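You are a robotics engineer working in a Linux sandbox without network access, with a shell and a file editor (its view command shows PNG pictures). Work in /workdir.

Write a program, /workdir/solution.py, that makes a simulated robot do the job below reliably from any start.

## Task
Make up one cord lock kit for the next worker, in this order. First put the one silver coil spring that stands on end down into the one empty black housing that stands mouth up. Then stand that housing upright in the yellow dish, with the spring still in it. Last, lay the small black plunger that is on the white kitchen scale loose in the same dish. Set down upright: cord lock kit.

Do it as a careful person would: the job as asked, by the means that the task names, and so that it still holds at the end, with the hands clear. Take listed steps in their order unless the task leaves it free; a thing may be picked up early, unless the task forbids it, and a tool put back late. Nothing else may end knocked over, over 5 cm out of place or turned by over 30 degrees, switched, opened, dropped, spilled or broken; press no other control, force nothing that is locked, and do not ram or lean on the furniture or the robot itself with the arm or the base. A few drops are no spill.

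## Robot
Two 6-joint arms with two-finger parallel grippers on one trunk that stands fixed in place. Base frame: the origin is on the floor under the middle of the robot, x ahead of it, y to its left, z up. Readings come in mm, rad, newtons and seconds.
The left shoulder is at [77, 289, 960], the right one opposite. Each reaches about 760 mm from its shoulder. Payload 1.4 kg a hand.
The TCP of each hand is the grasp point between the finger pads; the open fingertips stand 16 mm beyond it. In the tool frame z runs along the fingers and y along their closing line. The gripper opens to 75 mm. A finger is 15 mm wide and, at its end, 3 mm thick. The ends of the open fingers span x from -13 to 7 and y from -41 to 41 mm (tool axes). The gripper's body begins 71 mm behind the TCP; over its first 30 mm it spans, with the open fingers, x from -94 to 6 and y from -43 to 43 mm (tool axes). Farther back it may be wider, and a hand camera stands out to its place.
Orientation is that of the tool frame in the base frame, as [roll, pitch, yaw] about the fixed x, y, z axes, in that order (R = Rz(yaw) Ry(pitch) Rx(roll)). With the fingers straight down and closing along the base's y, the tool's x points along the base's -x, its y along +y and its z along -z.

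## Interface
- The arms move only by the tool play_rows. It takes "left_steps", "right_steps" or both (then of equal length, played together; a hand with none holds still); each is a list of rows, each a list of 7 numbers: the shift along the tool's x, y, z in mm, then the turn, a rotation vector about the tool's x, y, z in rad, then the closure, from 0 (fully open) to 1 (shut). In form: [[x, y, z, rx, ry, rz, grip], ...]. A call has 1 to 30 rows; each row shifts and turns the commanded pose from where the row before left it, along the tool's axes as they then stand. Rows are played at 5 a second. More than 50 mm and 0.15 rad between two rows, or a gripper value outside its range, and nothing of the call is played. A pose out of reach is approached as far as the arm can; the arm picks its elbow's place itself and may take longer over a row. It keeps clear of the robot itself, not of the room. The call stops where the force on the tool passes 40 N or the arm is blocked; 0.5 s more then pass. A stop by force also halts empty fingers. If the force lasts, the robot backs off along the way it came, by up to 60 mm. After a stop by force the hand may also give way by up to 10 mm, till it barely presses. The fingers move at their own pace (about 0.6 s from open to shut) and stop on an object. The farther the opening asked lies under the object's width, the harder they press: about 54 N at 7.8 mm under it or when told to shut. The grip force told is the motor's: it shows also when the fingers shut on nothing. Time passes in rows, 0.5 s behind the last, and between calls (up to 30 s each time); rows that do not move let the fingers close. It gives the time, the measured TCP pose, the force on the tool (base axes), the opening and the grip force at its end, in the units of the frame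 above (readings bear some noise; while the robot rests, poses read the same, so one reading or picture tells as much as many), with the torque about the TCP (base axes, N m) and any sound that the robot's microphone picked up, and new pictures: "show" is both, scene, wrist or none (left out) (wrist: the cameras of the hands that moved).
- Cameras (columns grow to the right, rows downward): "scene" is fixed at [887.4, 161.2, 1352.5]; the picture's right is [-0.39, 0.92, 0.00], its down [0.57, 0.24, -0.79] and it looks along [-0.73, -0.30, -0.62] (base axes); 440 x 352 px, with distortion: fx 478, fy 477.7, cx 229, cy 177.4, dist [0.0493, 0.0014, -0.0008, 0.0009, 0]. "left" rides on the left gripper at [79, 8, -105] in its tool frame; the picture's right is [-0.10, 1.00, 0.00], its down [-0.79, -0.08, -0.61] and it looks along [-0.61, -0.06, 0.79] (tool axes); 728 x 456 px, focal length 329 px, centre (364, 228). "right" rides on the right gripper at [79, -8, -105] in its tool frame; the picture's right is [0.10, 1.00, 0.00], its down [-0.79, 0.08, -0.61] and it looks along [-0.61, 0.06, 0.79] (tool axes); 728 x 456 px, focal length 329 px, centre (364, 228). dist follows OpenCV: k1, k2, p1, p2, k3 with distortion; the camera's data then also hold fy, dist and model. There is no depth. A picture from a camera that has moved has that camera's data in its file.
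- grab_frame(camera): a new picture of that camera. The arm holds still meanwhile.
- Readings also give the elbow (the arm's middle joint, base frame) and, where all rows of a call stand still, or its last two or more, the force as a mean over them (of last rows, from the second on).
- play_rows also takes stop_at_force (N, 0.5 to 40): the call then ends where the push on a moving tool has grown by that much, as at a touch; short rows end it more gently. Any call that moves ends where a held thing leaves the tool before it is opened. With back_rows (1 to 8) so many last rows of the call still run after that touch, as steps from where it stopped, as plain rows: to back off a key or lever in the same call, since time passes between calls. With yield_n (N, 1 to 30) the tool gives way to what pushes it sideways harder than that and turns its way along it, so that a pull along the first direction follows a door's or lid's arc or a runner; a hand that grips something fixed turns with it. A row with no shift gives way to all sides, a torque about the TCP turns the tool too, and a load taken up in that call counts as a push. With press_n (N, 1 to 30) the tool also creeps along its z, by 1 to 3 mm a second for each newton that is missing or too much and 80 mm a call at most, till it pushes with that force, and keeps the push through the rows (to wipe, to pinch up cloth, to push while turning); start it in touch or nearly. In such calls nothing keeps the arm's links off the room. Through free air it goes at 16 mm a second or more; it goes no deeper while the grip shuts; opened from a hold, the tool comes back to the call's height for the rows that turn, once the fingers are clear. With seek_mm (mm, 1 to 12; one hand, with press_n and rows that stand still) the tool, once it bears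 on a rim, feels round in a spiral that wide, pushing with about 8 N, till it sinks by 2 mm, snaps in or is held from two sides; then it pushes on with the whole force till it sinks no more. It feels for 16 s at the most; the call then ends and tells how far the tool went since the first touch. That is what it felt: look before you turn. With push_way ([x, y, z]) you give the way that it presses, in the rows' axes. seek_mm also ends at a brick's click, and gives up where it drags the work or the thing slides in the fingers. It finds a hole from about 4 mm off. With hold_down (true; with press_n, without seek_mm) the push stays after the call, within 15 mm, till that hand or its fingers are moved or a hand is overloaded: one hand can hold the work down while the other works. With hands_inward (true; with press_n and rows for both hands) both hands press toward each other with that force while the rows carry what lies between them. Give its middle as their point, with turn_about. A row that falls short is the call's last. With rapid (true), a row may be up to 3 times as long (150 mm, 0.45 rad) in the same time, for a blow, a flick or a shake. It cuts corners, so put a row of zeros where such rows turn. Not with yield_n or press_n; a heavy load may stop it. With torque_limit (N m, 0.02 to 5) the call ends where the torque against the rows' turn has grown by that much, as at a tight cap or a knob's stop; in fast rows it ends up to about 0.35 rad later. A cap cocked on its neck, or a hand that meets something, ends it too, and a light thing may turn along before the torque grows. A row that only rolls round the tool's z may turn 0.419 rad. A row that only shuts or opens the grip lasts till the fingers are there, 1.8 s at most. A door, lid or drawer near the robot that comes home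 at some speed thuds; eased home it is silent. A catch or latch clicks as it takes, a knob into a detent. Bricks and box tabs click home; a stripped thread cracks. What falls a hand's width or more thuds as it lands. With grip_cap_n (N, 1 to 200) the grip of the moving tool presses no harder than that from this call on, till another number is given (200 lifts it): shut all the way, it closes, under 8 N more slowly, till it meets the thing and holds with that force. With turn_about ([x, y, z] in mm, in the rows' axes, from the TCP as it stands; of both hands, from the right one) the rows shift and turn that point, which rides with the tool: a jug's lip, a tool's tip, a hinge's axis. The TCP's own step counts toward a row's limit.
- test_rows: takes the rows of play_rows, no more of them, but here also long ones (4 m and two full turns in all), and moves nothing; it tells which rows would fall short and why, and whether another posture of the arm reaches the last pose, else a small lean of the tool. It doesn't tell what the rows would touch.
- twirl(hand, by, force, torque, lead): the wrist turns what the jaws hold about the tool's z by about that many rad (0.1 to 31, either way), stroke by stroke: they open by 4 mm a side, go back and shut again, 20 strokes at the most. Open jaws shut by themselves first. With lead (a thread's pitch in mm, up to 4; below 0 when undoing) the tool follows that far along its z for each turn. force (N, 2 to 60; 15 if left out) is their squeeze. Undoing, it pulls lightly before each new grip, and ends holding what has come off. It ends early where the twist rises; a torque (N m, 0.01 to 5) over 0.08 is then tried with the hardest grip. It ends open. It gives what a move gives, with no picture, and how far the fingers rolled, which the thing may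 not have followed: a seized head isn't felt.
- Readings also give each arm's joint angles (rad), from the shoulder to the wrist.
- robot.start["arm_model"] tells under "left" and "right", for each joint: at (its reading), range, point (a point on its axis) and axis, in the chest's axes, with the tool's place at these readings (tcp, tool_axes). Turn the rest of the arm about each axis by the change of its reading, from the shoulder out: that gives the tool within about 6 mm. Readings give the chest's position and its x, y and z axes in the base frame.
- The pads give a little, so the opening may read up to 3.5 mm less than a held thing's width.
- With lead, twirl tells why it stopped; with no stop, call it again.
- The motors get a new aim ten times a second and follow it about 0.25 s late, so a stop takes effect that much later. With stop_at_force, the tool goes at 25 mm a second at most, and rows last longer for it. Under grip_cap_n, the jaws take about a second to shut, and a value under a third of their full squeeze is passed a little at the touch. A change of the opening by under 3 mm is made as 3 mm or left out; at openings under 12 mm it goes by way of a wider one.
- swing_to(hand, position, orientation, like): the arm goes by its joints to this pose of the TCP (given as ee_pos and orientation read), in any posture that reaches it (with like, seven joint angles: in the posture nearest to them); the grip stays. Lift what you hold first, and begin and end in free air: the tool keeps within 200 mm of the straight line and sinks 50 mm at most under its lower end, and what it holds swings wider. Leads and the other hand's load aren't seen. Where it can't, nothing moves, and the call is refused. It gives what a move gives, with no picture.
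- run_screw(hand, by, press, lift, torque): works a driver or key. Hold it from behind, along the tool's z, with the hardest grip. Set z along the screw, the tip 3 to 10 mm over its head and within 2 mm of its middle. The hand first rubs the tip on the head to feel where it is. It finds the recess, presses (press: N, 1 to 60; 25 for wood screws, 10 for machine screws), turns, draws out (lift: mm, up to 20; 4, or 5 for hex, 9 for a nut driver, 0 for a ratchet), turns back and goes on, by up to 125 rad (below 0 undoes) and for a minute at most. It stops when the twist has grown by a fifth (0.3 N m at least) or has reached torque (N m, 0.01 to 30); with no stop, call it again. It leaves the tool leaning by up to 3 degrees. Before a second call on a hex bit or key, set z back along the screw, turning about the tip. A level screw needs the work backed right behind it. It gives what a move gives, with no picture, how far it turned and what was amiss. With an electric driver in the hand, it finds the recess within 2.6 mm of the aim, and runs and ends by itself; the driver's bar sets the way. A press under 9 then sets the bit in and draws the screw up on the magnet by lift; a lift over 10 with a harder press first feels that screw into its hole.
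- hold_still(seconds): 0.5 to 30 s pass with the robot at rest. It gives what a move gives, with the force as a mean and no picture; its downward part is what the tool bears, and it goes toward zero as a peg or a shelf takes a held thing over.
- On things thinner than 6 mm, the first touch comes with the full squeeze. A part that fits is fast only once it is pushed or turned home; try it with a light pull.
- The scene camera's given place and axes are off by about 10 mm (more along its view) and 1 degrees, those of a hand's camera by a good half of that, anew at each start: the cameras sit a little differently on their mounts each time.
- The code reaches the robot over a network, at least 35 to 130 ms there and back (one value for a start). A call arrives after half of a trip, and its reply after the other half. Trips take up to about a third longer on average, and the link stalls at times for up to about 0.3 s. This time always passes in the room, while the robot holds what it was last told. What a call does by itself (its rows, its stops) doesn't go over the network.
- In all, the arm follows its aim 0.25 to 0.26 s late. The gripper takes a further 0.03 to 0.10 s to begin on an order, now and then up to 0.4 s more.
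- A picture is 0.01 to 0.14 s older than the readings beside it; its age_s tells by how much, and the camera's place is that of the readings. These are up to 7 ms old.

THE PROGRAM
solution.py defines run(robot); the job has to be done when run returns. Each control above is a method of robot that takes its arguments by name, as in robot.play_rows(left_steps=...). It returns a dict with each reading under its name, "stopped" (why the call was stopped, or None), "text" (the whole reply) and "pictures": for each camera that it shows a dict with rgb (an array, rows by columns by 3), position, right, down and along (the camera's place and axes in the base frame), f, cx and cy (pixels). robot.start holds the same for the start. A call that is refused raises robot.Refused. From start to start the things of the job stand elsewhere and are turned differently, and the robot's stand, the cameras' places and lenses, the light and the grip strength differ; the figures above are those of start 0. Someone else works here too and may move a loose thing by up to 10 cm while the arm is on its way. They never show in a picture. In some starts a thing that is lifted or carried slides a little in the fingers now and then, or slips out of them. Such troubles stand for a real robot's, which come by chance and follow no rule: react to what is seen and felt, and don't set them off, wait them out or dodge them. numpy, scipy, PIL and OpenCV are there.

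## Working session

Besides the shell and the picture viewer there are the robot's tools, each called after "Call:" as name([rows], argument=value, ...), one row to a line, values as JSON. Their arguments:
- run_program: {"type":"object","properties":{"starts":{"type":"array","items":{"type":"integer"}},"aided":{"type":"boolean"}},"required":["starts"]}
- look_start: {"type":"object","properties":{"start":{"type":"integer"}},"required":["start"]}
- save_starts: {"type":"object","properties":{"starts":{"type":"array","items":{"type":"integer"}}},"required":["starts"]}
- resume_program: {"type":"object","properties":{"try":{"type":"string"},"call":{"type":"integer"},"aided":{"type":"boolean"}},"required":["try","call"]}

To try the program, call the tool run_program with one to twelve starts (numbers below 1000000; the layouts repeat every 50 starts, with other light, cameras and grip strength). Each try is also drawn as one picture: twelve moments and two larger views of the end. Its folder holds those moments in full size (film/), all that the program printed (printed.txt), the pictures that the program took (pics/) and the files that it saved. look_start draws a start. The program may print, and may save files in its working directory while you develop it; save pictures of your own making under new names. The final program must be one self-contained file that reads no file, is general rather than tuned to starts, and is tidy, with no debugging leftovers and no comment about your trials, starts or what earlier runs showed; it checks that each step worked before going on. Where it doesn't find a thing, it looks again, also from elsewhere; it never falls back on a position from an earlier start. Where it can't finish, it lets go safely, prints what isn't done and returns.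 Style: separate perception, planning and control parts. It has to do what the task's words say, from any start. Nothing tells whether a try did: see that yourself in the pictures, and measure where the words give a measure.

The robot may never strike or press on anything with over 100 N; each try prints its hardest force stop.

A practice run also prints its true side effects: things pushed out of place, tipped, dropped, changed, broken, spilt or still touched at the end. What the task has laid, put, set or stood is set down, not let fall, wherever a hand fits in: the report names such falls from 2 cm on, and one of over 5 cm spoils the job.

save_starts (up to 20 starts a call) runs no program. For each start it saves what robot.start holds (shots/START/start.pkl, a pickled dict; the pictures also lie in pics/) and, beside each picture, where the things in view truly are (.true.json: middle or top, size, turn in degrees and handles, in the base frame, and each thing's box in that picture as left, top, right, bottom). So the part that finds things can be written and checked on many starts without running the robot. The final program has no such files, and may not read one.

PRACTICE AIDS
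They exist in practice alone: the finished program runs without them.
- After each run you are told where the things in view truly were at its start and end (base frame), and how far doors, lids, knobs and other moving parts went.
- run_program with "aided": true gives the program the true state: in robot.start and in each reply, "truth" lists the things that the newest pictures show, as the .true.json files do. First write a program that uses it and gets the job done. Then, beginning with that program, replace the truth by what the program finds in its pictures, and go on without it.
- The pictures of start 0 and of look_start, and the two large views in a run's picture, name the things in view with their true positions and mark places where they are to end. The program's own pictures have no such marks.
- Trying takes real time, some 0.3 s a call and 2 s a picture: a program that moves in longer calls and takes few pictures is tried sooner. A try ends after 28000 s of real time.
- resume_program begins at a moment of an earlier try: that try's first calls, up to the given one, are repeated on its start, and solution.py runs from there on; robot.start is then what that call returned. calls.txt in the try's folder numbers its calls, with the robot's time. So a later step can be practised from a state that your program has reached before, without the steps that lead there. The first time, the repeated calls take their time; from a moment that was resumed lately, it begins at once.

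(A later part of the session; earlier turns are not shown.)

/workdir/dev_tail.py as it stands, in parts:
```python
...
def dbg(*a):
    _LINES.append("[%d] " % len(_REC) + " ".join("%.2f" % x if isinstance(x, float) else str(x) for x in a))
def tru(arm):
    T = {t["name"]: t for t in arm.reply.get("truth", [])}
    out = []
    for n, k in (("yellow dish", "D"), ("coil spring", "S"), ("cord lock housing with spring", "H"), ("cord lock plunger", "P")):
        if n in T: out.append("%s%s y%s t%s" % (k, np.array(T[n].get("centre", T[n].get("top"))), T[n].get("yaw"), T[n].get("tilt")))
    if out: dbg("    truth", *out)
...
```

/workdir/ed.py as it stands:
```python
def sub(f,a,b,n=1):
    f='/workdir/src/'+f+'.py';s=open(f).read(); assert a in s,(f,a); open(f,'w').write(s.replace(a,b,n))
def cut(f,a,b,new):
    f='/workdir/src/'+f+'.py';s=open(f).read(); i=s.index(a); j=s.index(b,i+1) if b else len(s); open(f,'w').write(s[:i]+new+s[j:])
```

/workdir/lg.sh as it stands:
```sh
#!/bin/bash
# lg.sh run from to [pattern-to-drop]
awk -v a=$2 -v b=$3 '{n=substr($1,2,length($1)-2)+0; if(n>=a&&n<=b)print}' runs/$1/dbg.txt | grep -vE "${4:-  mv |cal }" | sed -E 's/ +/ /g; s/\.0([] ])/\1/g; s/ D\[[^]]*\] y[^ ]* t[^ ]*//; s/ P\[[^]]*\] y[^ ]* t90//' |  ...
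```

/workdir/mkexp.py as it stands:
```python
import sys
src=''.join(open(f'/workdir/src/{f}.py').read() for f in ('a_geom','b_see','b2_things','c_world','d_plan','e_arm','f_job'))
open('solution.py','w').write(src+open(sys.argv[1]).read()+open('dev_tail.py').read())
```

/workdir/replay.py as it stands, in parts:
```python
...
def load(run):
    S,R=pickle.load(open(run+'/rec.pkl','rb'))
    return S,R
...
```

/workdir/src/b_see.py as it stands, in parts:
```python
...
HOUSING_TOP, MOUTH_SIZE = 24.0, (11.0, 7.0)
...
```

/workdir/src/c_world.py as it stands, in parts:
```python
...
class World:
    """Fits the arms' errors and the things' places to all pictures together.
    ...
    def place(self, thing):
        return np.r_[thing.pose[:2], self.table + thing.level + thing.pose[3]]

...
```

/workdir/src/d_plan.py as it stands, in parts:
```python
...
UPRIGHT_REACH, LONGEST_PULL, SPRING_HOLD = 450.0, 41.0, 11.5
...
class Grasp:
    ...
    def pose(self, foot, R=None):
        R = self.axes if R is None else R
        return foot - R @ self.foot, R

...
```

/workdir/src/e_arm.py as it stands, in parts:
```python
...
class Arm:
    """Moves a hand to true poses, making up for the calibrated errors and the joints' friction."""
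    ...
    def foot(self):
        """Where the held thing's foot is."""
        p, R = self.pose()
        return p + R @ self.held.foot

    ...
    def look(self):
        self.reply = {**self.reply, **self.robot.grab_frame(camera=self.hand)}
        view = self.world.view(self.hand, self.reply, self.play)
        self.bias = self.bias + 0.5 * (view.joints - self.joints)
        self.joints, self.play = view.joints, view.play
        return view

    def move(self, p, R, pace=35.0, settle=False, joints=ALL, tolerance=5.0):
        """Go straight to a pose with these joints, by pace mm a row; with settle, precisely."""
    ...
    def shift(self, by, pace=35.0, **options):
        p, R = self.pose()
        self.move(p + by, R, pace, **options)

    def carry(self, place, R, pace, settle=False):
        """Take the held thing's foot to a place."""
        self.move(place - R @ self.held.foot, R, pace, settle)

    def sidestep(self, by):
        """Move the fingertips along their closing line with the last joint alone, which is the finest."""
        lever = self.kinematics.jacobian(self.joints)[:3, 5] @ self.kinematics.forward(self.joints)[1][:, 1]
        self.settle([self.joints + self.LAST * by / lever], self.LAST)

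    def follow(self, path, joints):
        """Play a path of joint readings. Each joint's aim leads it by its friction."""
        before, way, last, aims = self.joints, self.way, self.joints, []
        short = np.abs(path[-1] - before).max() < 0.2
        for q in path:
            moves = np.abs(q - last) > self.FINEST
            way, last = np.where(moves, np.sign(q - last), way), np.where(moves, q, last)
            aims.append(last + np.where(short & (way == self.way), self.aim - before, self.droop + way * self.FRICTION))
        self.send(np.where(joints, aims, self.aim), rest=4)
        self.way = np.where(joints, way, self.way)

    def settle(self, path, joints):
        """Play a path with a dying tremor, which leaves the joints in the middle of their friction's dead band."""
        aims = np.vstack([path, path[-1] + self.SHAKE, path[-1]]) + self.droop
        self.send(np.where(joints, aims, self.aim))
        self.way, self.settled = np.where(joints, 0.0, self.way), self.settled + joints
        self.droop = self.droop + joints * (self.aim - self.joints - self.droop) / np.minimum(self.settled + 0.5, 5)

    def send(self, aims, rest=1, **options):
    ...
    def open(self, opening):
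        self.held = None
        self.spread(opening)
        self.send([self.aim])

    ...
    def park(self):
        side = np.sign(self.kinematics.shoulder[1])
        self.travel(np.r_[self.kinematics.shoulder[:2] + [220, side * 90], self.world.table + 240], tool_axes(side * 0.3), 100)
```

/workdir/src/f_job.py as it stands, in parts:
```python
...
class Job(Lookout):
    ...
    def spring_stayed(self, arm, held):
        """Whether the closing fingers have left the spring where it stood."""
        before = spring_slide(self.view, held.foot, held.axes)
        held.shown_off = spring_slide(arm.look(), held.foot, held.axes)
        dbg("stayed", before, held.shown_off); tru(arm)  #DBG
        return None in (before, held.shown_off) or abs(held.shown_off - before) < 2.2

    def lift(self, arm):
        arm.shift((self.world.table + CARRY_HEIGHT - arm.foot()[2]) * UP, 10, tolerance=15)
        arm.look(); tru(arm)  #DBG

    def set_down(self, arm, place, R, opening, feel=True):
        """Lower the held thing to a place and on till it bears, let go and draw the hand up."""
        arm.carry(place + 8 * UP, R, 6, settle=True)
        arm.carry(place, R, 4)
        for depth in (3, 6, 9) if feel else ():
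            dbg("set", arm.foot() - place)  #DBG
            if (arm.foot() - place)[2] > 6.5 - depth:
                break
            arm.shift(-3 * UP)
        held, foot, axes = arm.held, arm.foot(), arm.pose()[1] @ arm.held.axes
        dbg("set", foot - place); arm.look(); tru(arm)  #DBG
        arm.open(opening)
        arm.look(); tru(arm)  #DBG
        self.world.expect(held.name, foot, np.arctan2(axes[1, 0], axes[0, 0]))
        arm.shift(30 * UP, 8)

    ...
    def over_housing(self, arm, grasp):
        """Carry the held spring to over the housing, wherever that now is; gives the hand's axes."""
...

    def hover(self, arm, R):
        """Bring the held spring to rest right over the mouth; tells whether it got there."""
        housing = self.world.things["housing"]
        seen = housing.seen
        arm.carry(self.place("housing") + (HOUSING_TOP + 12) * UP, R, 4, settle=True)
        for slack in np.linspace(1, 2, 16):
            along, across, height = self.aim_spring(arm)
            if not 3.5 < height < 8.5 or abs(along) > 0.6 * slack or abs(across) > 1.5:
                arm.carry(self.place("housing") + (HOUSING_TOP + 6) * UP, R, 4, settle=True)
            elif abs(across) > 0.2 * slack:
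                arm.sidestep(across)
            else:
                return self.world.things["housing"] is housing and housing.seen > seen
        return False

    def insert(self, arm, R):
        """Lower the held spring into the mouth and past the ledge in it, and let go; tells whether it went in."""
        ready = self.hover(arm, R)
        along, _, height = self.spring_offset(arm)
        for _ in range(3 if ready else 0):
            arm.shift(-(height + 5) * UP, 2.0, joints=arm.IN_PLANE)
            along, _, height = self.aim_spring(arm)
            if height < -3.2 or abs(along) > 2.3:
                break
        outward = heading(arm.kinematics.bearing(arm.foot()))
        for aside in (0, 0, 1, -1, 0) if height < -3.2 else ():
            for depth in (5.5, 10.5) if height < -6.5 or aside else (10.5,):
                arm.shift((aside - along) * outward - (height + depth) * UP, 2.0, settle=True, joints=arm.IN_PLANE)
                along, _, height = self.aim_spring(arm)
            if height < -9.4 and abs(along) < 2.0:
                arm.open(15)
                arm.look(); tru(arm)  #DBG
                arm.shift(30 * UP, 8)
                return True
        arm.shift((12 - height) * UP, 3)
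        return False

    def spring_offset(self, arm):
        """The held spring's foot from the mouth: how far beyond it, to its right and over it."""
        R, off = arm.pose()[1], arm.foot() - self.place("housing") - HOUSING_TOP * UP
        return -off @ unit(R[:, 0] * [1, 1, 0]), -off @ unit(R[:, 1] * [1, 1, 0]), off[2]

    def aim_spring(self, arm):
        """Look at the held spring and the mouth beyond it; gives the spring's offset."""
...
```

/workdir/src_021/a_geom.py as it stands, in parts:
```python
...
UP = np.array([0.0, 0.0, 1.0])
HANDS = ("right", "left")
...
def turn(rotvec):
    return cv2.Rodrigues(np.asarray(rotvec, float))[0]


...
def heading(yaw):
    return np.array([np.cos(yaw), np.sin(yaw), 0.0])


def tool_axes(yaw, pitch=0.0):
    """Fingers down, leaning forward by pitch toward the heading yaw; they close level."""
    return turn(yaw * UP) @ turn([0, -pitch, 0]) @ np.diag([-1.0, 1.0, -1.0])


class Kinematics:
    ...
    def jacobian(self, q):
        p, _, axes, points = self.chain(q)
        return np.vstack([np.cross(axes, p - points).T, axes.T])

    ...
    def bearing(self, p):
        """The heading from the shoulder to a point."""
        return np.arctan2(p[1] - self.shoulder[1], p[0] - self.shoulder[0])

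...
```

```bash
cd /workdir && ./lg.sh 025_start108 108 116 "cal |truth"; for s in 116 119 127 122 114 117 101; do echo == $s; grep -E " aim |truth.* S|mv.* False" runs/025_start$s/dbg.txt | awk '/ aim /{f=1} f' | awk '/ aim /{n++} n<14' | head -34 | sed -E 's/ +/ /g; s/\.0([] ])/\1/g; s/ D\[[^]]*\] y[^ ]* t[^ ]*//; s/ P\[[^]]*\] y[^ ]* t90//; s/lag.*miss/miss/' | awk '/ aim /{printf "%s", $0; next} {print}' | cut -c1-120 | awk '!/mv/||c++<1' | head -16; done
```

```text
[108] mv r 1 True lag [-2.2 -3.3 0.9 -3.5 -2.3 -2.4] miss [-0.3 0.1 0.6]
[109] slide -3.68 -3.90
[109] mouth (array([-0.4, 0.3, -0]), 19)
[109] aim [-0.3 0.4 6.9]
[111] slide -3.69 -3.90
[111] mouth (array([ 0.2, -0.2, -0]), 20)
[111] aim [-0 -0.1 6.8]
[112] mv r 6 False lag [-0.6 13.4 12.5 -5.3 -0.4 -2.2] miss [ 2.8 -0.3 3.1]
[113] mouth (array([1.4, 0.4, 0]), 12)
[113] aim [ 1.8 -0.2 -2.5]
[114] mv r 2 False lag [-2.6 19.2 10.9 0.9 -1.7 -4.6] miss [2.3 0.3 1.7]
[115] mouth None
[115] aim [ 4.2 -0.7 -3.7]
== 116
[99] aim [-1.7 -2.2 10.3][99] truth S[561 -18 793] y-62 t1 H[564 -19 762] y28 t0
[101] aim [ 0.5 -0.3 6][101] truth S[563 -19 789] y-62 t2 H[564 -19 762] y28 t0
[103] aim [-0.7 -0.4 3.8][103] truth S[562 -19 786] y-62 t1 H[564 -19 762] y28 t0
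[105] aim [0.7 0.1 7][105] truth S[564 -19 790] y-61 t1 H[564 -19 762] y28 t0
[106] mv r 7 False miss [-0.6 -0.2 1.1]
[107] aim [ 0.1 0.5 -4.2][107] truth S[564 -19 779] y-61 t1 H[564 -19 762] y28 t0
[109] aim [-0.2 1.1 -9.1][109] truth S[563 -19 774] y-61 t1 H[564 -19 762] y28 t0
[111] aim [ 1.2 0.8 -4.2][111] truth S[564 -19 779] y-61 t2 H[562 -20 762] y29 t0
[113] aim [ 0.6 -0.4 -8.9][113] truth S[564 -19 774] y-61 t6 H[563 -20 762] y29 t2
[115] aim [-0.3 0.7 -7.9][115] truth S[563 -19 775] y-61 t5 H[562 -20 762] y29 t0
[117] aim [ 3 0.6 -9.9][117] truth S[567 -17 773] y-61 t10 H[566 -18 762] y29 t5
[119] aim [-0.2 1.5 -5.7][119] truth S[564 -19 778] y-61 t11 H[564 -19 762] y29 t0
[121] aim [-2.1 0.8 -9.6][121] truth S[562 -20 774] y-61 t11 H[565 -19 762] y29 t2
[123] aim [-0.9 0.3 -6.9][123] truth S[564 -20 776] y-61 t11 H[565 -19 762] y29 t0
== 119
[135] aim [ 0.1 -1.9 13.3][135] truth S[338 34 796] y162 t1 H[340 33 762] y-129 t0
[137] aim [-1.4 -0.2 4.6][137] truth S[339 32 787] y162 t1 H[340 33 762] y-129 t0
[139] aim [ 0.1 -0.3 6.7][139] truth S[339 33 789] y162 t1 H[340 33 762] y-129 t0
[141] aim [-0.3 -0 6.7][141] truth S[339 33 789] y162 t1 H[340 33 762] y-129 t0
[142] mv r 6 False miss [-0.1 -0 0.8]
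[143] aim [-0.1 -0 -4][143] truth S[339 33 779] y162 t1 H[340 33 762] y-129 t0
[145] aim [ -0.3 -0.2 -11.2][145] truth S[339 32 771] y162 t1 H[340 33 762] y-129 t0
[147] truth S[339 32 761] y162 t0 H[340 33 762] y-129 t0
[174] truth S[339 32 761] y162 t0 H[340 33 762] y-129 t0
[177] truth S[339 32 807] y162 t0 H[340 33 808] y-129 t0
[178] truth S[644 -98 818] y132 t1 H[646 -97 819] y-159 t1
[185] truth S[647 -98 768] y132 t1 H[648 -98 769] y-159 t1
== 127
[130] aim [ 0.7 -0.1 12.8][130] truth S[357 5 795] y-176 t0 H[356 4 762] y-135 t0
[132] aim [-1.8 0.4 3][132] truth S[355 3 785] y-176 t1 H[356 4 762] y-135 t0
[134] aim [-2 -1.3 5.2][134] truth S[354 4 787] y-176 t0 H[356 4 762] y-135 t0
[136] aim [ 0 -0.2 8][136] truth S[356 5 790] y-176 t0 H[356 4 762] y-135 t0
[138] aim [ 0.4 -0 8.2][138] truth S[357 5 790] y-176 t0 H[356 4 762] y-135 t0
[139] mv r 7 False miss [-0.6 0.5 -0.4]
[140] aim [ 0 -0.4 -5.1][140] truth S[356 5 777] y-176 t0 H[356 4 762] y-135 t0
[142] aim [ -1.3 -0.5 -11][142] truth S[356 4 771] y-176 t0 H[356 4 762] y-135 t0
[144] truth S[356 4 761] y-176 t0 H[356 4 762] y-135 t0
[171] truth S[356 4 761] y-176 t0 H[356 4 762] y-135 t0
[174] truth S[356 5 807] y-176 t0 H[357 5 808] y-135 t0
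[175] truth S[ 679 -191 822] y150 t1 H[ 680 -191 823] y-169 t1
== 122
[103] aim [ 1.3 -0.4 12.6][103] truth S[427 -82 796] y51 t0 H[426 -85 762] y-148 t0
[105] aim [ 0.5 -1.1 5.6][105] truth S[426 -84 788] y51 t0 H[426 -85 762] y-148 t0
[107] aim [0.4 0.2 5.7][107] truth S[427 -85 788] y29 t0 H[426 -85 762] y-148 t0
[108] mv r 6 False miss [ 1.2 -0.1 1.7]
[109] aim [ 2.2 -0.4 -3][109] truth S[428 -84 780] y29 t0 H[426 -85 762] y-148 t0
[111] aim [ 2.3 -0.3 -4.5][111] truth S[428 -84 778] y29 t0 H[426 -85 762] y-148 t0
[113] aim [ 0.4 -0.4 -8.9][113] truth S[426 -84 774] y29 t3 H[426 -85 762] y-148 t0
[115] aim [-0.4 -0.1 -6.5][115] truth S[425 -85 776] y30 t2 H[426 -85 762] y-148 t0
[117] aim [ 2.3 -0.2 -8.9][117] truth S[428 -84 774] y30 t3 H[426 -85 762] y-148 t1
[119] aim [ 1.3 -0.3 -5.6][119] truth S[427 -84 776] y31 t4 H[426 -85 762] y-148 t0
[121] aim [ 3 -0.3 -7.5][121] truth S[428 -83 775] y31 t4 H[427 -84 762] y-149 t1
[123] aim [-1.8 -0.4 -7.6][123] truth S[424 -85 774] y31 t4 H[425 -86 762] y-149 t0
[125] aim [ 0.6 -0.6 -8.1][125] truth S[427 -84 774] y31 t7 H[425 -85 762] y-149 t1
[127] aim [ 0.4 -0.6 -6.2][127] truth S[426 -84 775] y31 t7 H[425 -85 762] y-149 t1
== 114
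[92] aim [ 1.4 -0.6 13.6][92] truth S[448 -61 796] y-48 t0 H[447 -62 762] y31 t0
[94] aim [ 0.7 -0.4 7.6][94] truth S[448 -61 790] y-48 t0 H[447 -62 762] y31 t0
[96] aim [ 0.7 -0 7.5][96] truth S[448 -62 790] y-48 t0 H[447 -62 762] y31 t0
[98] aim [-0.2 0.6 3.2][98] truth S[448 -63 786] y-48 t0 H[447 -62 762] y31 t0
[100] aim [1.1 0.4 7.2][100] truth S[449 -62 790] y-49 t0 H[447 -62 762] y31 t0
[102] aim [-0.1 -0.6 5.7][102] truth S[447 -62 788] y-49 t0 H[447 -62 762] y31 t0
[104] aim [-0.1 -0.2 6][104] truth S[447 -62 789] y-48 t0 H[447 -62 762] y31 t0
[105] mv r 6 False miss [-0.5 0.2 1.6]
[106] aim [-0.9 -0.3 -3.2][106] truth S[447 -62 780] y-48 t0 H[447 -62 762] y31 t0
[108] aim [ 1.8 0.5 -8.7][108] truth S[450 -61 775] y-54 t5 H[448 -62 762] y31 t2
[110] aim [-0.2 0.3 -9][110] truth S[448 -62 774] y-54 t5 H[448 -62 762] y31 t0
[112] aim [ 2.7 0.1 -6.9][112] truth S[451 -60 777] y-54 t8 H[449 -61 762] y31 t3
[114] aim [ 0.3 0.4 -7.4][114] truth S[449 -62 776] y-54 t8 H[449 -62 762] y31 t0
[116] aim [ 1.1 0.4 -9.9][116] truth S[449 -61 774] y-54 t8 H[450 -61 762] y32 t0
[118] truth S[450 -61 761] y-54 t0 H[450 -61 762] y32 t0
== 117
[91] aim [ 1.6 -0 12.5][91] truth S[435 -63 795] y21 t0 H[434 -64 762] y33 t0
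[93] aim [0.4 0.2 7.2][93] truth S[434 -64 790] y21 t0 H[434 -64 762] y33 t0
[94] mv r 7 False miss [-0.3 0.6 -0.1]
[95] aim [ 0.7 -0.7 -4.9][95] truth S[434 -64 778] y21 t0 H[434 -64 762] y33 t0
[97] aim [ -0.1 -0.2 -10.8][97] truth S[434 -64 772] y21 t0 H[434 -64 762] y33 t0
[99] truth S[434 -64 761] y21 t0 H[434 -64 762] y33 t0
== 101
[103] aim [-0.6 -0.5 12.4][103] truth S[393 -79 794] y-143 t1 H[394 -79 762] y-146 t0
[105] aim [-0.2 0.6 6.2][105] truth S[394 -80 788] y-143 t1 H[394 -79 762] y-146 t0
[107] aim [ 0.1 -0.2 7.3][107] truth S[394 -79 789] y-144 t1 H[394 -79 762] y-146 t0
[108] mv r 7 False miss [ 0.5 -0.4 1.1]
[109] aim [ 0.5 0.4 -4][109] truth S[394 -79 778] y-144 t1 H[394 -79 762] y-146 t0
[111] aim [ 0.1 0.2 -10.7][111] truth S[394 -79 771] y-144 t1 H[394 -79 762] y-146 t0
[113] truth S[393 -79 761] y-144 t0 H[394 -79 762] y-146 t0
[140] truth S[393 -79 761] y-144 t0 H[394 -79 762] y-146 t0
[143] truth S[393 -80 806] y-145 t0 H[394 -80 807] y-146 t0
[144] truth S[531 -94 817] y-153 t0 H[532 -95 818] y-154 t0
[151] truth S[532 -96 768] y-153 t0 H[532 -96 769] y-155 t0
[153] truth S[532 -96 768] y-153 t0 H[532 -96 769] y-155 t0
```

```bash
cd /workdir && cat > e8.py <<'EOF'
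def run(robot):
    W=World(robot.start);rs=np.random.RandomState(2);out=[]
    arms={h:Arm(robot,h,W) for h in HANDS}
    arms['left'].park()
    h='right';a=arms[h];K=a.kinematics;sg=-1
    for dist in (330,390,440):
        b=-sg*.2;p=np.r_[K.shoulder[:2],0]+dist*heading(b)+[0,0,865];R=tool_axes(b,0)
        a.move(p+20*UP,R);a.move(p,R,4,True);a.move(p+3*UP,R,4,True);a.move(p,R,4,True)
        for rep in range(3):
          for m,(js,n) in enumerate((((0,2),1),((0,2),4),((0,2),10),((0,1,2),4))):
            a.move(p+np.r_[rs.uniform(-1,1,2),0],R,4,True)
            for k in range(6):
                J=K.jacobian(a.joints);Jp=np.array([heading(b)@J[:3,1:4],J[2,1:4],(R[:,1])@J[3:,1:4]])
                want=np.array([rs.uniform(-.8,.8),-2.5]) if k else np.array([0,-4.])
                p0,R0=a.pose();q0=a.joints.copy();a0=a.aim.copy()
                dq=np.zeros(6);js=np.array(js)
                if len(js)==3: dq[1:4]=np.linalg.solve(Jp,[*want,0])
                else: dq[1+js]=np.linalg.solve(Jp[:2][:,js],want)
                base=a0 if k else np.where(dq!=0,q0+a.droop+np.sign(dq)*a.FRICTION,a0)
                a.send([base+dq*(i+1)/n for i in range(n)],rest=3)
                e=(a.pose()[0]-p0)@turn(b*UP);out.append([dist,m,k,*want,*e,*q0,*a0,*a.joints,*a.aim,*dq])
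    np.save('e8.npy',np.array(out))
    a.park()
EOF
python mkexp.py e8.py
```

```text
(no output)
```

Call:
run_program(starts=[108,122,116,119], aided=true)

```text
start 108: the program ran to its end; ended at 795 s after 286 calls; force stops 0; side effects: none; picture: runs/026_start108/film.png
truly, at the start (base frame, mm): coil spring middle [344.0, -158.0, 758.0], turned -25.0 degrees; housing pocket top [456.0, -158.0, 752.0], turned -114.0 degrees; cord lock housing with spring middle [456.0, -158.0, 762.0], turned -114.0 degrees; yellow dish top [681.0, -128.0, 757.0], turned 164.0 degrees; cord lock plunger middle [416.0, 11.0, 771.0], turned 90.0 degrees; kitchen scale middle [450.0, 41.0, 759.0], turned 90.0 degrees; kitchen scale tare button middle [536.0, 96.0, 769.0], slid to -0.0 (shut 0.0, open 2.0); hand brush middle [750.0, -249.0, 789.0], turned 180.0 degrees; bottle cap middle [650.0, 191.0, 940.0], turned 90.0 degrees; yellow parts dish middle [681.0, -128.0, 769.0], turned 164.0 degrees; green drinking bottle middle [650.0, 191.0, 849.0], turned 90.0 degrees
truly, at the end (base frame, mm): coil spring middle [344.0, -158.0, 758.0], turned -25.0 degrees; housing pocket top [456.0, -158.0, 752.0], turned -114.0 degrees; cord lock housing with spring middle [456.0, -158.0, 762.0], turned -114.0 degrees; yellow dish top [681.0, -128.0, 757.0], turned 164.0 degrees; cord lock plunger middle [416.0, 11.0, 771.0], turned 90.0 degrees; bottle cap middle [650.0, 191.0, 940.0], turned 90.0 degrees; green drinking bottle middle [650.0, 191.0, 849.0], turned 90.0 degrees; kitchen scale tare button middle [536.0, 96.0, 769.0], slid to -0.0 (shut 0.0, open 2.0); kitchen scale middle [450.0, 41.0, 759.0], turned 90.0 degrees
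truly, parts that move: kitchen scale tare button slides from 0 (shut) to 2 (open) mm: -0 at the start, -0 to -0 on the way, -0 at the end

start 122: the program ran to its end; ended at 780 s after 291 calls; force stops 0; side effects: none; picture: runs/026_start122/film.png
truly, at the start (base frame, mm): coil spring middle [511.0, -130.0, 758.0], turned 90.0 degrees; housing pocket top [425.0, -85.0, 752.0], turned 152.0 degrees; cord lock housing with spring middle [425.0, -85.0, 762.0], turned 152.0 degrees; yellow dish top [669.0, -76.0, 757.0], turned -22.0 degrees; cord lock plunger middle [547.0, 70.0, 771.0], turned 90.0 degrees; kitchen scale middle [581.0, 100.0, 759.0], turned 90.0 degrees; kitchen scale tare button middle [667.0, 155.0, 769.0], slid to -0.0 (shut 0.0, open 2.0); yellow parts dish middle [669.0, -76.0, 769.0], turned -22.0 degrees
truly, at the end (base frame, mm): coil spring middle [511.0, -130.0, 758.0], turned 90.0 degrees; housing pocket top [425.0, -85.0, 752.0], turned 152.0 degrees; cord lock housing with spring middle [425.0, -85.0, 762.0], turned 152.0 degrees; yellow dish top [669.0, -76.0, 757.0], turned -22.0 degrees; cord lock plunger middle [547.0, 70.0, 771.0], turned 90.0 degrees; cord lock housing middle [615.0, 477.0, 756.0], turned 79.0 degrees; cord lock plunger middle [606.0, 505.0, 753.0], turned 119.0 degrees; cord lock plunger middle [624.0, 501.0, 759.0], turned -11.0 degrees; cord lock plunger middle [630.0, 459.0, 753.0], turned 169.0 degrees; cord lock plunger middle [624.0, 501.0, 753.0], turned -74.0 degrees; cord lock housing middle [640.0, 440.0, 756.0], turned 119.0 degrees; cord lock plunger middle [639.0, 489.0, 759.0], turned -151.0 degrees; cord lock plunger middle [627.0, 517.0, 753.0], turned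 -99.0 degrees; cord lock plunger middle [643.0, 471.0, 753.0], turned 29.0 degrees
truly, parts that move: kitchen scale tare button slides from 0 (shut) to 2 (open) mm: -0 at the start, -0 to -0 on the way, -0 at the end

start 116: the program ran to its end; ended at 800 s after 290 calls; force stops 0; side effects: none; picture: runs/026_start116/film.png
truly, at the start (base frame, mm): coil spring middle [426.0, -119.0, 758.0], turned -59.0 degrees; housing pocket top [559.0, -20.0, 752.0], turned 90.0 degrees; cord lock housing with spring middle [559.0, -20.0, 762.0], turned 90.0 degrees; yellow dish top [702.0, -33.0, 757.0], turned -79.0 degrees; cord lock plunger middle [545.0, 120.0, 771.0], turned 90.0 degrees; kitchen scale middle [579.0, 150.0, 759.0], turned 90.0 degrees; kitchen scale tare button middle [665.0, 205.0, 769.0], slid to -0.0 (shut 0.0, open 2.0)
truly, at the end (base frame, mm): coil spring middle [426.0, -119.0, 758.0], turned -59.0 degrees; housing pocket top [559.0, -20.0, 752.0], turned 90.0 degrees; cord lock housing with spring middle [559.0, -20.0, 762.0], turned 90.0 degrees; yellow dish top [702.0, -33.0, 757.0], turned -79.0 degrees; cord lock plunger middle [545.0, 120.0, 771.0], turned 90.0 degrees; cord lock housing middle [615.0, 527.0, 756.0], turned 79.0 degrees; cord lock plunger middle [606.0, 556.0, 753.0], turned 119.0 degrees; cord lock plunger middle [630.0, 509.0, 753.0], turned 169.0 degrees; cord lock housing middle [640.0, 490.0, 756.0], turned 119.0 degrees; kitchen scale middle [579.0, 150.0, 759.0], turned 90.0 degrees; cord lock plunger middle [624.0, 551.0, 759.0], turned -11.0 degrees; cord lock plunger middle [608.0, 576.0, 755.0], turned 146.0 degrees; cord lock plunger middle [624.0, 551.0, 753.0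], turned -74.0 degrees
truly, parts that move: kitchen scale tare button slides from 0 (shut) to 2 (open) mm: -0 at the start, -0 to -0 on the way, -0 at the end

start 119: the program ran to its end; ended at 795 s after 291 calls; force stops 0; side effects: none; picture: runs/026_start119/film.png
truly, at the start (base frame, mm): coil spring middle [402.0, -263.0, 758.0], turned 117.0 degrees; housing pocket top [429.0, -17.0, 752.0], turned 169.0 degrees; cord lock housing with spring middle [429.0, -17.0, 762.0], turned 169.0 degrees; yellow dish top [652.0, -78.0, 757.0], turned -152.0 degrees; cord lock plunger middle [490.0, 70.0, 771.0], turned 90.0 degrees; kitchen scale middle [524.0, 100.0, 759.0], turned 90.0 degrees; kitchen scale tare button middle [610.0, 155.0, 769.0], slid to -0.0 (shut 0.0, open 2.0); yellow parts dish middle [652.0, -78.0, 769.0], turned -152.0 degrees; hand brush middle [824.0, -190.0, 789.0], turned 180.0 degrees; green drinking bottle middle [724.0, 250.0, 849.0], turned 90.0 degrees
truly, at the end (base frame, mm): coil spring middle [402.0, -263.0, 758.0], turned 117.0 degrees; housing pocket top [429.0, -17.0, 752.0], turned 169.0 degrees; cord lock housing with spring middle [429.0, -17.0, 762.0], turned 169.0 degrees; yellow dish top [652.0, -78.0, 757.0], turned -152.0 degrees; cord lock plunger middle [490.0, 70.0, 771.0], turned 90.0 degrees; kitchen scale middle [524.0, 100.0, 759.0], turned 90.0 degrees
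truly, parts that move: kitchen scale tare button slides from 0 (shut) to 2 (open) mm: -0 at the start, -0 to -0 on the way, -0 at the end
```

```bash
cd /workdir && cat > t62.py <<'EOF'
import numpy as np,glob
np.set_printoptions(suppress=True,precision=2,linewidth=200)
A=[np.load(f) for f in sorted(glob.glob('runs/026*/e8.npy'))]
for D in A+[np.vstack(A)]:
    for m in range(4):
        s=''
        for ks in ((0,),(1,),(2,3,4,5)):
            X=D[(D[:,1]==m)&np.isin(D[:,2],ks)];ea=X[:,5]-X[:,3];ez=X[:,7]-X[:,4]
            s+=' | along %5.2f±%.2f z %5.2f±%.2f y±%.2f'%(ea.mean(),ea.std(),ez.mean(),ez.std(),X[:,6].std())
        print(m,s)
    print()
D=A[0]
for X in D[(D[:,1]==2)][:24]:
    q0,a0,q1,a1,dq=X[8:].reshape(5,6)
    print(X[:8],'dq',dq[1:4]*1e3,'got',(q1-q0)[1:4]*1e3,'lag',(a1-q1)[1:4]*1e3)
EOF
python t62.py
```

```text
0  | along  0.95±0.64 z  1.20±0.90 y±0.38 | along -0.17±0.67 z -0.23±1.21 y±0.40 | along  0.01±1.12 z -0.13±1.36 y±0.32
1  | along  0.91±0.71 z  1.06±0.76 y±0.14 | along  0.74±0.49 z  1.01±0.68 y±0.22 | along -0.14±1.11 z -0.12±1.18 y±0.30
2  | along  0.51±1.07 z  0.54±0.96 y±0.25 | along -0.06±0.85 z -0.17±1.03 y±0.43 | along  0.01±0.92 z  0.09±1.34 y±0.36
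3  | along -0.15±0.48 z -0.06±0.67 y±0.43 | along -0.09±0.44 z  0.19±0.79 y±0.21 | along  0.05±0.59 z  0.07±0.85 y±0.24

0  | along  1.41±0.87 z  0.84±1.00 y±0.28 | along -0.28±0.48 z -0.32±0.75 y±0.26 | along  0.09±0.87 z  0.16±1.37 y±0.35
1  | along  0.61±1.09 z  0.78±1.10 y±0.36 | along -0.09±0.84 z -0.34±1.26 y±0.45 | along -0.02±0.74 z  0.06±1.15 y±0.36
2  | along  1.34±1.09 z  0.89±0.49 y±0.37 | along -0.01±1.03 z  0.10±1.34 y±0.27 | along -0.07±0.76 z -0.03±1.18 y±0.32
3  | along -0.48±0.48 z -0.11±0.71 y±0.38 | along -0.26±0.54 z -0.59±1.48 y±0.22 | along  0.14±0.77 z  0.29±0.85 y±0.31

0  | along  0.80±1.16 z  0.57±1.40 y±0.39 | along  0.02±0.70 z  0.01±1.20 y±0.35 | along  0.03±0.96 z  0.04±1.27 y±0.29
1  | along  1.19±1.04 z  0.77±0.78 y±0.33 | along -0.37±0.80 z -0.28±0.69 y±0.28 | along -0.12±0.79 z -0.08±0.88 y±0.33
2  | along  0.95±0.98 z  0.53±0.71 y±0.30 | along  0.13±0.85 z  0.09±1.00 y±0.30 | along -0.14±1.11 z -0.08±1.30 y±0.25
3  | along -0.21±0.74 z -0.38±1.42 y±0.38 | along  0.18±0.56 z  0.28±0.63 y±0.25 | along  0.05±0.83 z  0.06±0.97 y±0.23

0  | along  0.53±1.16 z  0.52±1.39 y±0.30 | along -0.44±0.91 z -0.38±1.30 y±0.30 | along -0.07±1.10 z -0.04±1.37 y±0.39
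1  | along  0.86±0.94 z  0.57±1.09 y±0.34 | along  0.00±0.68 z  0.04±1.24 y±0.33 | along  0.01±1.05 z  0.09±1.09 y±0.40
2  | along  0.14±0.92 z -0.26±0.89 y±0.35 | along  0.31±1.08 z  0.18±1.22 y±0.36 | along -0.05±0.93 z  0.07±1.11 y±0.31
3  | along -0.47±0.45 z -0.42±1.00 y±0.31 | along  0.21±0.51 z -0.18±0.74 y±0.37 | along -0.03±0.62 z  0.01±0.88 y±0.34

0  | along  0.92±1.03 z  0.78±1.22 y±0.35 | along -0.22±0.73 z -0.23±1.15 y±0.34 | along  0.01±1.02 z  0.01±1.35 y±0.34
1  | along  0.89±0.98 z  0.79±0.96 y±0.33 | along  0.07±0.82 z  0.11±1.14 y±0.33 | along -0.07±0.94 z -0.01±1.08 y±0.35
2  | along  0.74±1.11 z  0.43±0.89 y±0.33 | along  0.09±0.97 z  0.05±1.16 y±0.35 | along -0.06±0.94 z  0.01±1.24 y±0.32
3  | along -0.33±0.57 z -0.24±1.01 y±0.39 | along  0.01±0.55 z -0.08±1.03 y±0.27 | along  0.05±0.71 z  0.11±0.90 y±0.29

[330.     2.     0.     0.    -4.     0.57  -0.22  -3.4 ] dq [12.25  0.   -4.85] got [ 9.48  0.76 -7.24] lag [10.9  -1.34 -2.94]
[330.     2.     1.     0.57  -2.5    0.86  -0.28  -2.1 ] dq [ 7.3   0.   -5.35] got [ 6.03 -0.16 -5.86] lag [12.18 -1.18 -2.43]
[330.     2.     2.    -0.01  -2.5   -0.22  -0.06  -4.  ] dq [ 7.6   0.   -3.15] got [13.24 -1.31 -2.93] lag [ 6.53  0.13 -2.65]
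[330.     2.     3.     0.55  -2.5   -0.06  -0.29  -1.4 ] dq [ 7.23  0.   -5.47] got [ 3.69  0.76 -2.44] lag [10.07 -0.63 -5.68]
[330.     2.     4.    -0.67  -2.5    0.55   0.7   -2.9 ] dq [ 7.95  0.   -0.71] got [ 8.11  0.39 -6.5 ] lag [ 9.91 -1.02  0.11]
[330.     2.     5.     0.01  -2.5   -0.94  -0.12  -3.5 ] dq [ 7.51  0.   -3.45] got [11.18 -0.13 -1.06] lag [ 6.24 -0.89 -2.29]
[330.     2.     0.     0.    -4.     1.06   0.19  -3.4 ] dq [12.21  0.   -4.8 ] got [10.27 -0.67 -7.6 ] lag [10.02  1.31 -2.96]
[330.     2.     1.     0.11  -2.5   -1.14  -0.08  -4.9 ] dq [ 7.52  0.   -3.51] got [15.72 -0.29 -1.43] lag [ 1.82  1.6  -5.05]
[330.     2.     2.    -0.12  -2.5    0.69  -0.14  -0.5 ] dq [ 7.63  0.   -2.79] got [-0.51  2.11 -5.6 ] lag [ 9.95 -0.51 -2.23]
[330.     2.     3.    -0.1   -2.5   -0.55   0.32  -3.1 ] dq [ 7.61  0.   -2.86] got [ 9.01  0.88 -2.89] lag [ 8.55 -1.39 -2.2 ]
[330.     2.     4.     0.44  -2.5    0.55   0.19  -1.6 ] dq [ 7.26  0.   -5.07] got [ 6.14 -2.19 -1.94] lag [ 9.68  0.81 -5.33]
[330.     2.     5.     0.06  -2.5    0.63   0.08  -3.  ] dq [ 7.47  0.   -3.61] got [ 6.74  2.46 -9.21] lag [10.4  -1.66  0.27]
[330.     2.     0.     0.    -4.     1.16   0.17  -3.8 ] dq [12.24  0.   -4.79] got [11.17 -0.28 -8.89] lag [ 8.89  0.57 -2.21]
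[330.     2.     1.    -0.38  -2.5   -1.16  -0.17  -3.5 ] dq [ 7.82  0.   -1.58] got [ 8.17  4.09 -4.25] lag [ 8.53 -3.51  0.46]
[330.     2.     2.    -0.18  -2.5    0.69  -0.14  -1.4 ] dq [ 7.7  0.  -2.5] got [ 4.44 -0.77 -3.67] lag [11.79 -2.74  1.63]
[330.     2.     3.     0.53  -2.5   -0.92  -0.02  -3.6 ] dq [ 7.27  0.   -5.32] got [11.17  0.36 -1.53] lag [ 7.89 -3.1  -2.17]
[330.     2.     4.     0.38  -2.5    0.18  -0.14  -2.2 ] dq [ 7.32  0.   -4.83] got [ 4.84  2.23 -6.07] lag [10.38 -5.33 -0.93]
[330.     2.     5.    -0.19  -2.5    0.36   0.74  -1.7 ] dq [ 7.66  0.   -2.66] got [ 5.64 -0.98 -2.67] lag [12.39 -4.35 -0.93]
[390.     2.     0.     0.    -4.    -1.67  -0.17  -5.1 ] dq [10.31  0.   -4.13] got [ 8.65  8.04 -6.68] lag [ 8.34 -3.06 -2.63]
[390.     2.     1.     0.44  -2.5   -0.1    0.53  -1.9 ] dq [ 6.21  0.   -4.48] got [ 3.68  1.91 -3.59] lag [10.87 -4.97 -3.53]
[390.     2.     2.    -0.59  -2.5    1.67  -0.34  -0.4 ] dq [ 6.73  0.   -0.46] got [ 1.05 -1.3  -5.75] lag [16.55 -3.67  1.77]
[390.     2.     3.     0.59  -2.5   -1.12  -0.49  -4.5 ] dq [ 6.12  0.   -5.11] got [13.71 -2.47  1.75] lag [ 8.96 -1.2  -5.09]
[390.     2.     4.     0.4   -2.5    1.24   0.06  -1.5 ] dq [ 6.18  0.   -4.46] got [ 2.6  0.9 -7.5] lag [12.54 -2.1  -2.05]
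[390.     2.     5.     0.48  -2.5    0.82   0.04  -1.4 ] dq [ 6.13  0.   -4.8 ] got [ 3.91 -1.18 -3.73] lag [14.76 -0.93 -3.12]
```

```bash
cd /workdir && cat > p2.py <<'EOF'
from ed import *
cut('e_arm','    def follow(','    def settle(','''    def follow(self, path, joints):
        """Play a path of joint readings. Each joint's aim leads it by its friction."""
        way, last, aims = self.way, self.joints, []
        for q in path:
            moves = np.abs(q - last) > self.FINEST
            way, last = np.where(moves, np.sign(q - last), way), np.where(moves, q, last)
            aims.append(last + self.droop + way * self.FRICTION)
        self.send(np.where(joints, aims, self.aim), rest=4)
        self.way = np.where(joints, way, self.way)

''')
cut('f_job','        arm.carry(place, R, 4)\n','        held, foot, axes =','''        for depth in (0, 3, 6, 9) if feel else (0,):
            arm.carry(place - depth * UP, R, 4)
            dbg("set", arm.foot() - place)  #DBG
            if (arm.foot() - place)[2] > 3.5 - depth:
                break
''')
cut('f_job','    def hover(','    def spring_offset(','''    def hover(self, arm, R):
        """Bring the held spring to rest right over the mouth; tells whether it got there."""
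        housing = self.world.things["housing"]
        seen = housing.seen
        arm.carry(self.place("housing") + (HOUSING_TOP + 12) * UP, R, 4, settle=True)
        for slack in np.linspace(1, 2, 12):
            along, across, height = self.aim_spring(arm)
            if not 3.5 < height < 8.5 or abs(along) > 1.2 * slack or abs(across) > 1.5:
                arm.carry(self.place("housing") + (HOUSING_TOP + 6) * UP, R, 4, settle=True)
            elif abs(across) > 0.2 * slack:
                arm.sidestep(across)
            else:
                return self.world.things["housing"] is housing and housing.seen > seen
        return False

    def sink(self, arm, beyond, depth, least):
        """Take the held spring's foot to a depth in the housing; tells whether it is in line and that deep at least."""
        outward = heading(arm.kinematics.bearing(arm.foot()))
        for more in (0.0, 1.0):
            along, _, height = self.spring_offset(arm)
            arm.shift((beyond - along) * outward - (height + depth + more) * UP, 2.0, joints=arm.IN_PLANE)
            dragged = self.spring_offset(arm)[0]
            along, _, height = self.aim_spring(arm)
            in_line = max(abs(dragged - beyond), abs(along - beyond)) < 1.9
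            if not in_line or not least - 1.2 < -height < least:
                break
        return in_line and -height >= least

    def insert(self, arm, R):
        """Lower the held spring into the mouth and past the ledge in it, and let go; tells whether it went in."""
        for beyond in (0.0, -0.7, 0.7, 0.0, -1.3, 1.3) if self.hover(arm, R) else ():
            if not self.sink(arm, beyond, 4.5, 2.8):
                break
            if self.sink(arm, beyond, SPRING_HOLD, SPRING_HOLD - 1.4):
                arm.open(15)
                arm.look(); tru(arm)  #DBG
                arm.shift(30 * UP, 8)
                return True
        arm.shift((12 - self.spring_offset(arm)[2]) * UP, 3, joints=arm.IN_PLANE)
        return False

''')
cut('f_job','        return None in (before, held.shown_off)','    def lift(','''        moved = 0.0 if None in (before, held.shown_off) else held.shown_off - before
        held.foot = held.foot + [0.4 * moved, 0, 0]
        return abs(moved) < 2.2

''')
EOF
python p2.py && cat > e9.py <<'EOF'
class Stop(Exception): pass
def insert(self, arm, R):
    rs=np.random.RandomState(1)
    for rep in range(6):
        if not self.hover(arm,R): dbg('NOHOVER');break
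        for k in range(4):
            beyond=rs.choice([0,0,-.7,.7,-1.3,1.3]) if k else 0
            a=self.sink(arm,beyond,4.5,2.8);dbg('ENTRY' if k==0 else 'BACK',a,beyond,*self.spring_offset(arm))
            if not a: break
            a=self.sink(arm,beyond,SPRING_HOLD,SPRING_HOLD-1.4);dbg('DEEP',a,beyond,*self.spring_offset(arm))
        arm.shift((12 - self.spring_offset(arm)[2]) * UP, 3, joints=arm.IN_PLANE)
        R=self.over_housing(arm,self.g)
    raise Stop()
Job.insert=insert
_oh=Job.over_housing
def oh(self,arm,g): self.g=g;return _oh(self,arm,g)
Job.over_housing=oh
_r=run
def run(robot):
    try: _r(robot)
    except Stop: pass
EOF
python mkexp.py e9.py; ./lg.sh 025_start114 226 244 "  mv |cal "; for s in 116 119 127 122 114 117 101; do grep -E "glint|truth.* S" runs/025_start$s/dbg.txt | tail -4 | sed -E 's/ +/ /g' | cut -c1-100; echo; done
```

```text
[226] see plunger [ 1.6 4.7 -0] -179 0.24
[229] see plunger [ 1.3 -1.3 -0] -176 0.29
[231] see plunger [-0.1 -0.1 -0] -176 0.26
[233] see plunger [-1.1 -1.7 -0] -175 0.31
[233] take plunger miss [-0.9 0.6 -4.2]
[235] see plunger [-0.7 0.6 -0] -176 0.27
[235] take plunger miss [-0.2 1.2 -1.1]
[237] see plunger [-0.4 -0.5 -0] -176 0.30
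[237] take plunger miss [ 0.2 0.1 -0]
[239] see plunger [-0.8 -1.6 -0] -174 0.29
[239] take plunger miss [-0.6 -0.4 -0.3]
[239] truth H[689 -60 769] y22 t0
[240] gripped plunger 16.80 13.10 [ 7 0 16.2]
[242] truth H[689 -60 769] y22 t0 P[560 119 793] y94 t86
[243] truth H[689 -60 769] y22 t0 P[679 -25 811] y59 t84
[244] see dish [-0.3 0.9 -1.3] 0 0
[199] see housing [-0.7 0.8 0.0] 22 0.77 glint 0.69
[201] see housing [-0.8 2.3 0.0] 20 0.77 glint 0.67
[258] see housing [-0.7 1.7 0.0] 24 0.81 glint 0.58
[260] see housing [ 0.5 -2.8 0.0] 25 0.76 glint 0.66

[193] see housing [-0.3 1.1 0.0] 18 0.75 glint 1.73
[195] see housing [-1.1 2.9 0.0] 18 0.71 glint 3.53
[238] see housing [ 0.6 -0.2 0.0] 18 0.74 glint 2.56
[240] see housing [-0.6 -1.1 0.0] 24 0.70 glint 1.52

[190] see housing [ 0.0 -1.5 0.0] 14 0.71 glint 2.28
[192] see housing [0.1 4.5 0.0] 12 0.69 glint 2.19
[230] see housing [ 0.0 -1.3 0.0] 14 0.73 glint 3.07
[232] see housing [-0.9 -2.2 0.0] 12 0.68 glint 2.09

[197] see housing [-1.7 -1.0 0.0] 20 0.69 glint 2.21
[199] see housing [-1.1 3.8 0.0] 22 0.74 glint 1.25
[260] see housing [3.0 0.3 0.0] 22 0.70 glint 2.79
[262] see housing [-2.7 -2.4 0.0] 20 0.67 glint 1.92

[191] see housing [-2.3 -0.9 0.0] 21 0.72 glint 0.72
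[193] see housing [-2.1 4.2 0.0] 24 0.69 glint 1.60
[254] see housing [ 1.0 -0.9 0.0] 22 0.76 glint 0.74
[256] see housing [-2.2 -1.4 0.0] 16 0.71 glint 0.68

[232] truth D[691.0 76.0 757.0] y98.0 tNone S[672.0 70.0 768.0] y-31.0 t0 H[672.0 70.0 769.0] y-20.0
[234] truth D[691.0 76.0 757.0] y98.0 tNone S[672.0 70.0 768.0] y-31.0 t0 H[672.0 70.0 769.0] y-20.0
[238] see housing [ 0.1 -2.4 0.0] 158 0.68 glint 3.08
[240] see housing [-0.4 0.8 0.0] 153 0.68 glint 0.66

[216] truth D[533.0 -80.0 757.0] y167.0 tNone S[532.0 -96.0 768.0] y-153.0 t0 H[532.0 -96.0 769.0] y
[218] truth D[533.0 -80.0 757.0] y167.0 tNone S[532.0 -96.0 768.0] y-153.0 t0 H[532.0 -96.0 769.0] y
[222] see housing [-1.4 0.1 0.0] 26 0.79 glint 2.29
[224] see housing [0.7 1.8 0.0] 26 0.79 glint 1.87
```

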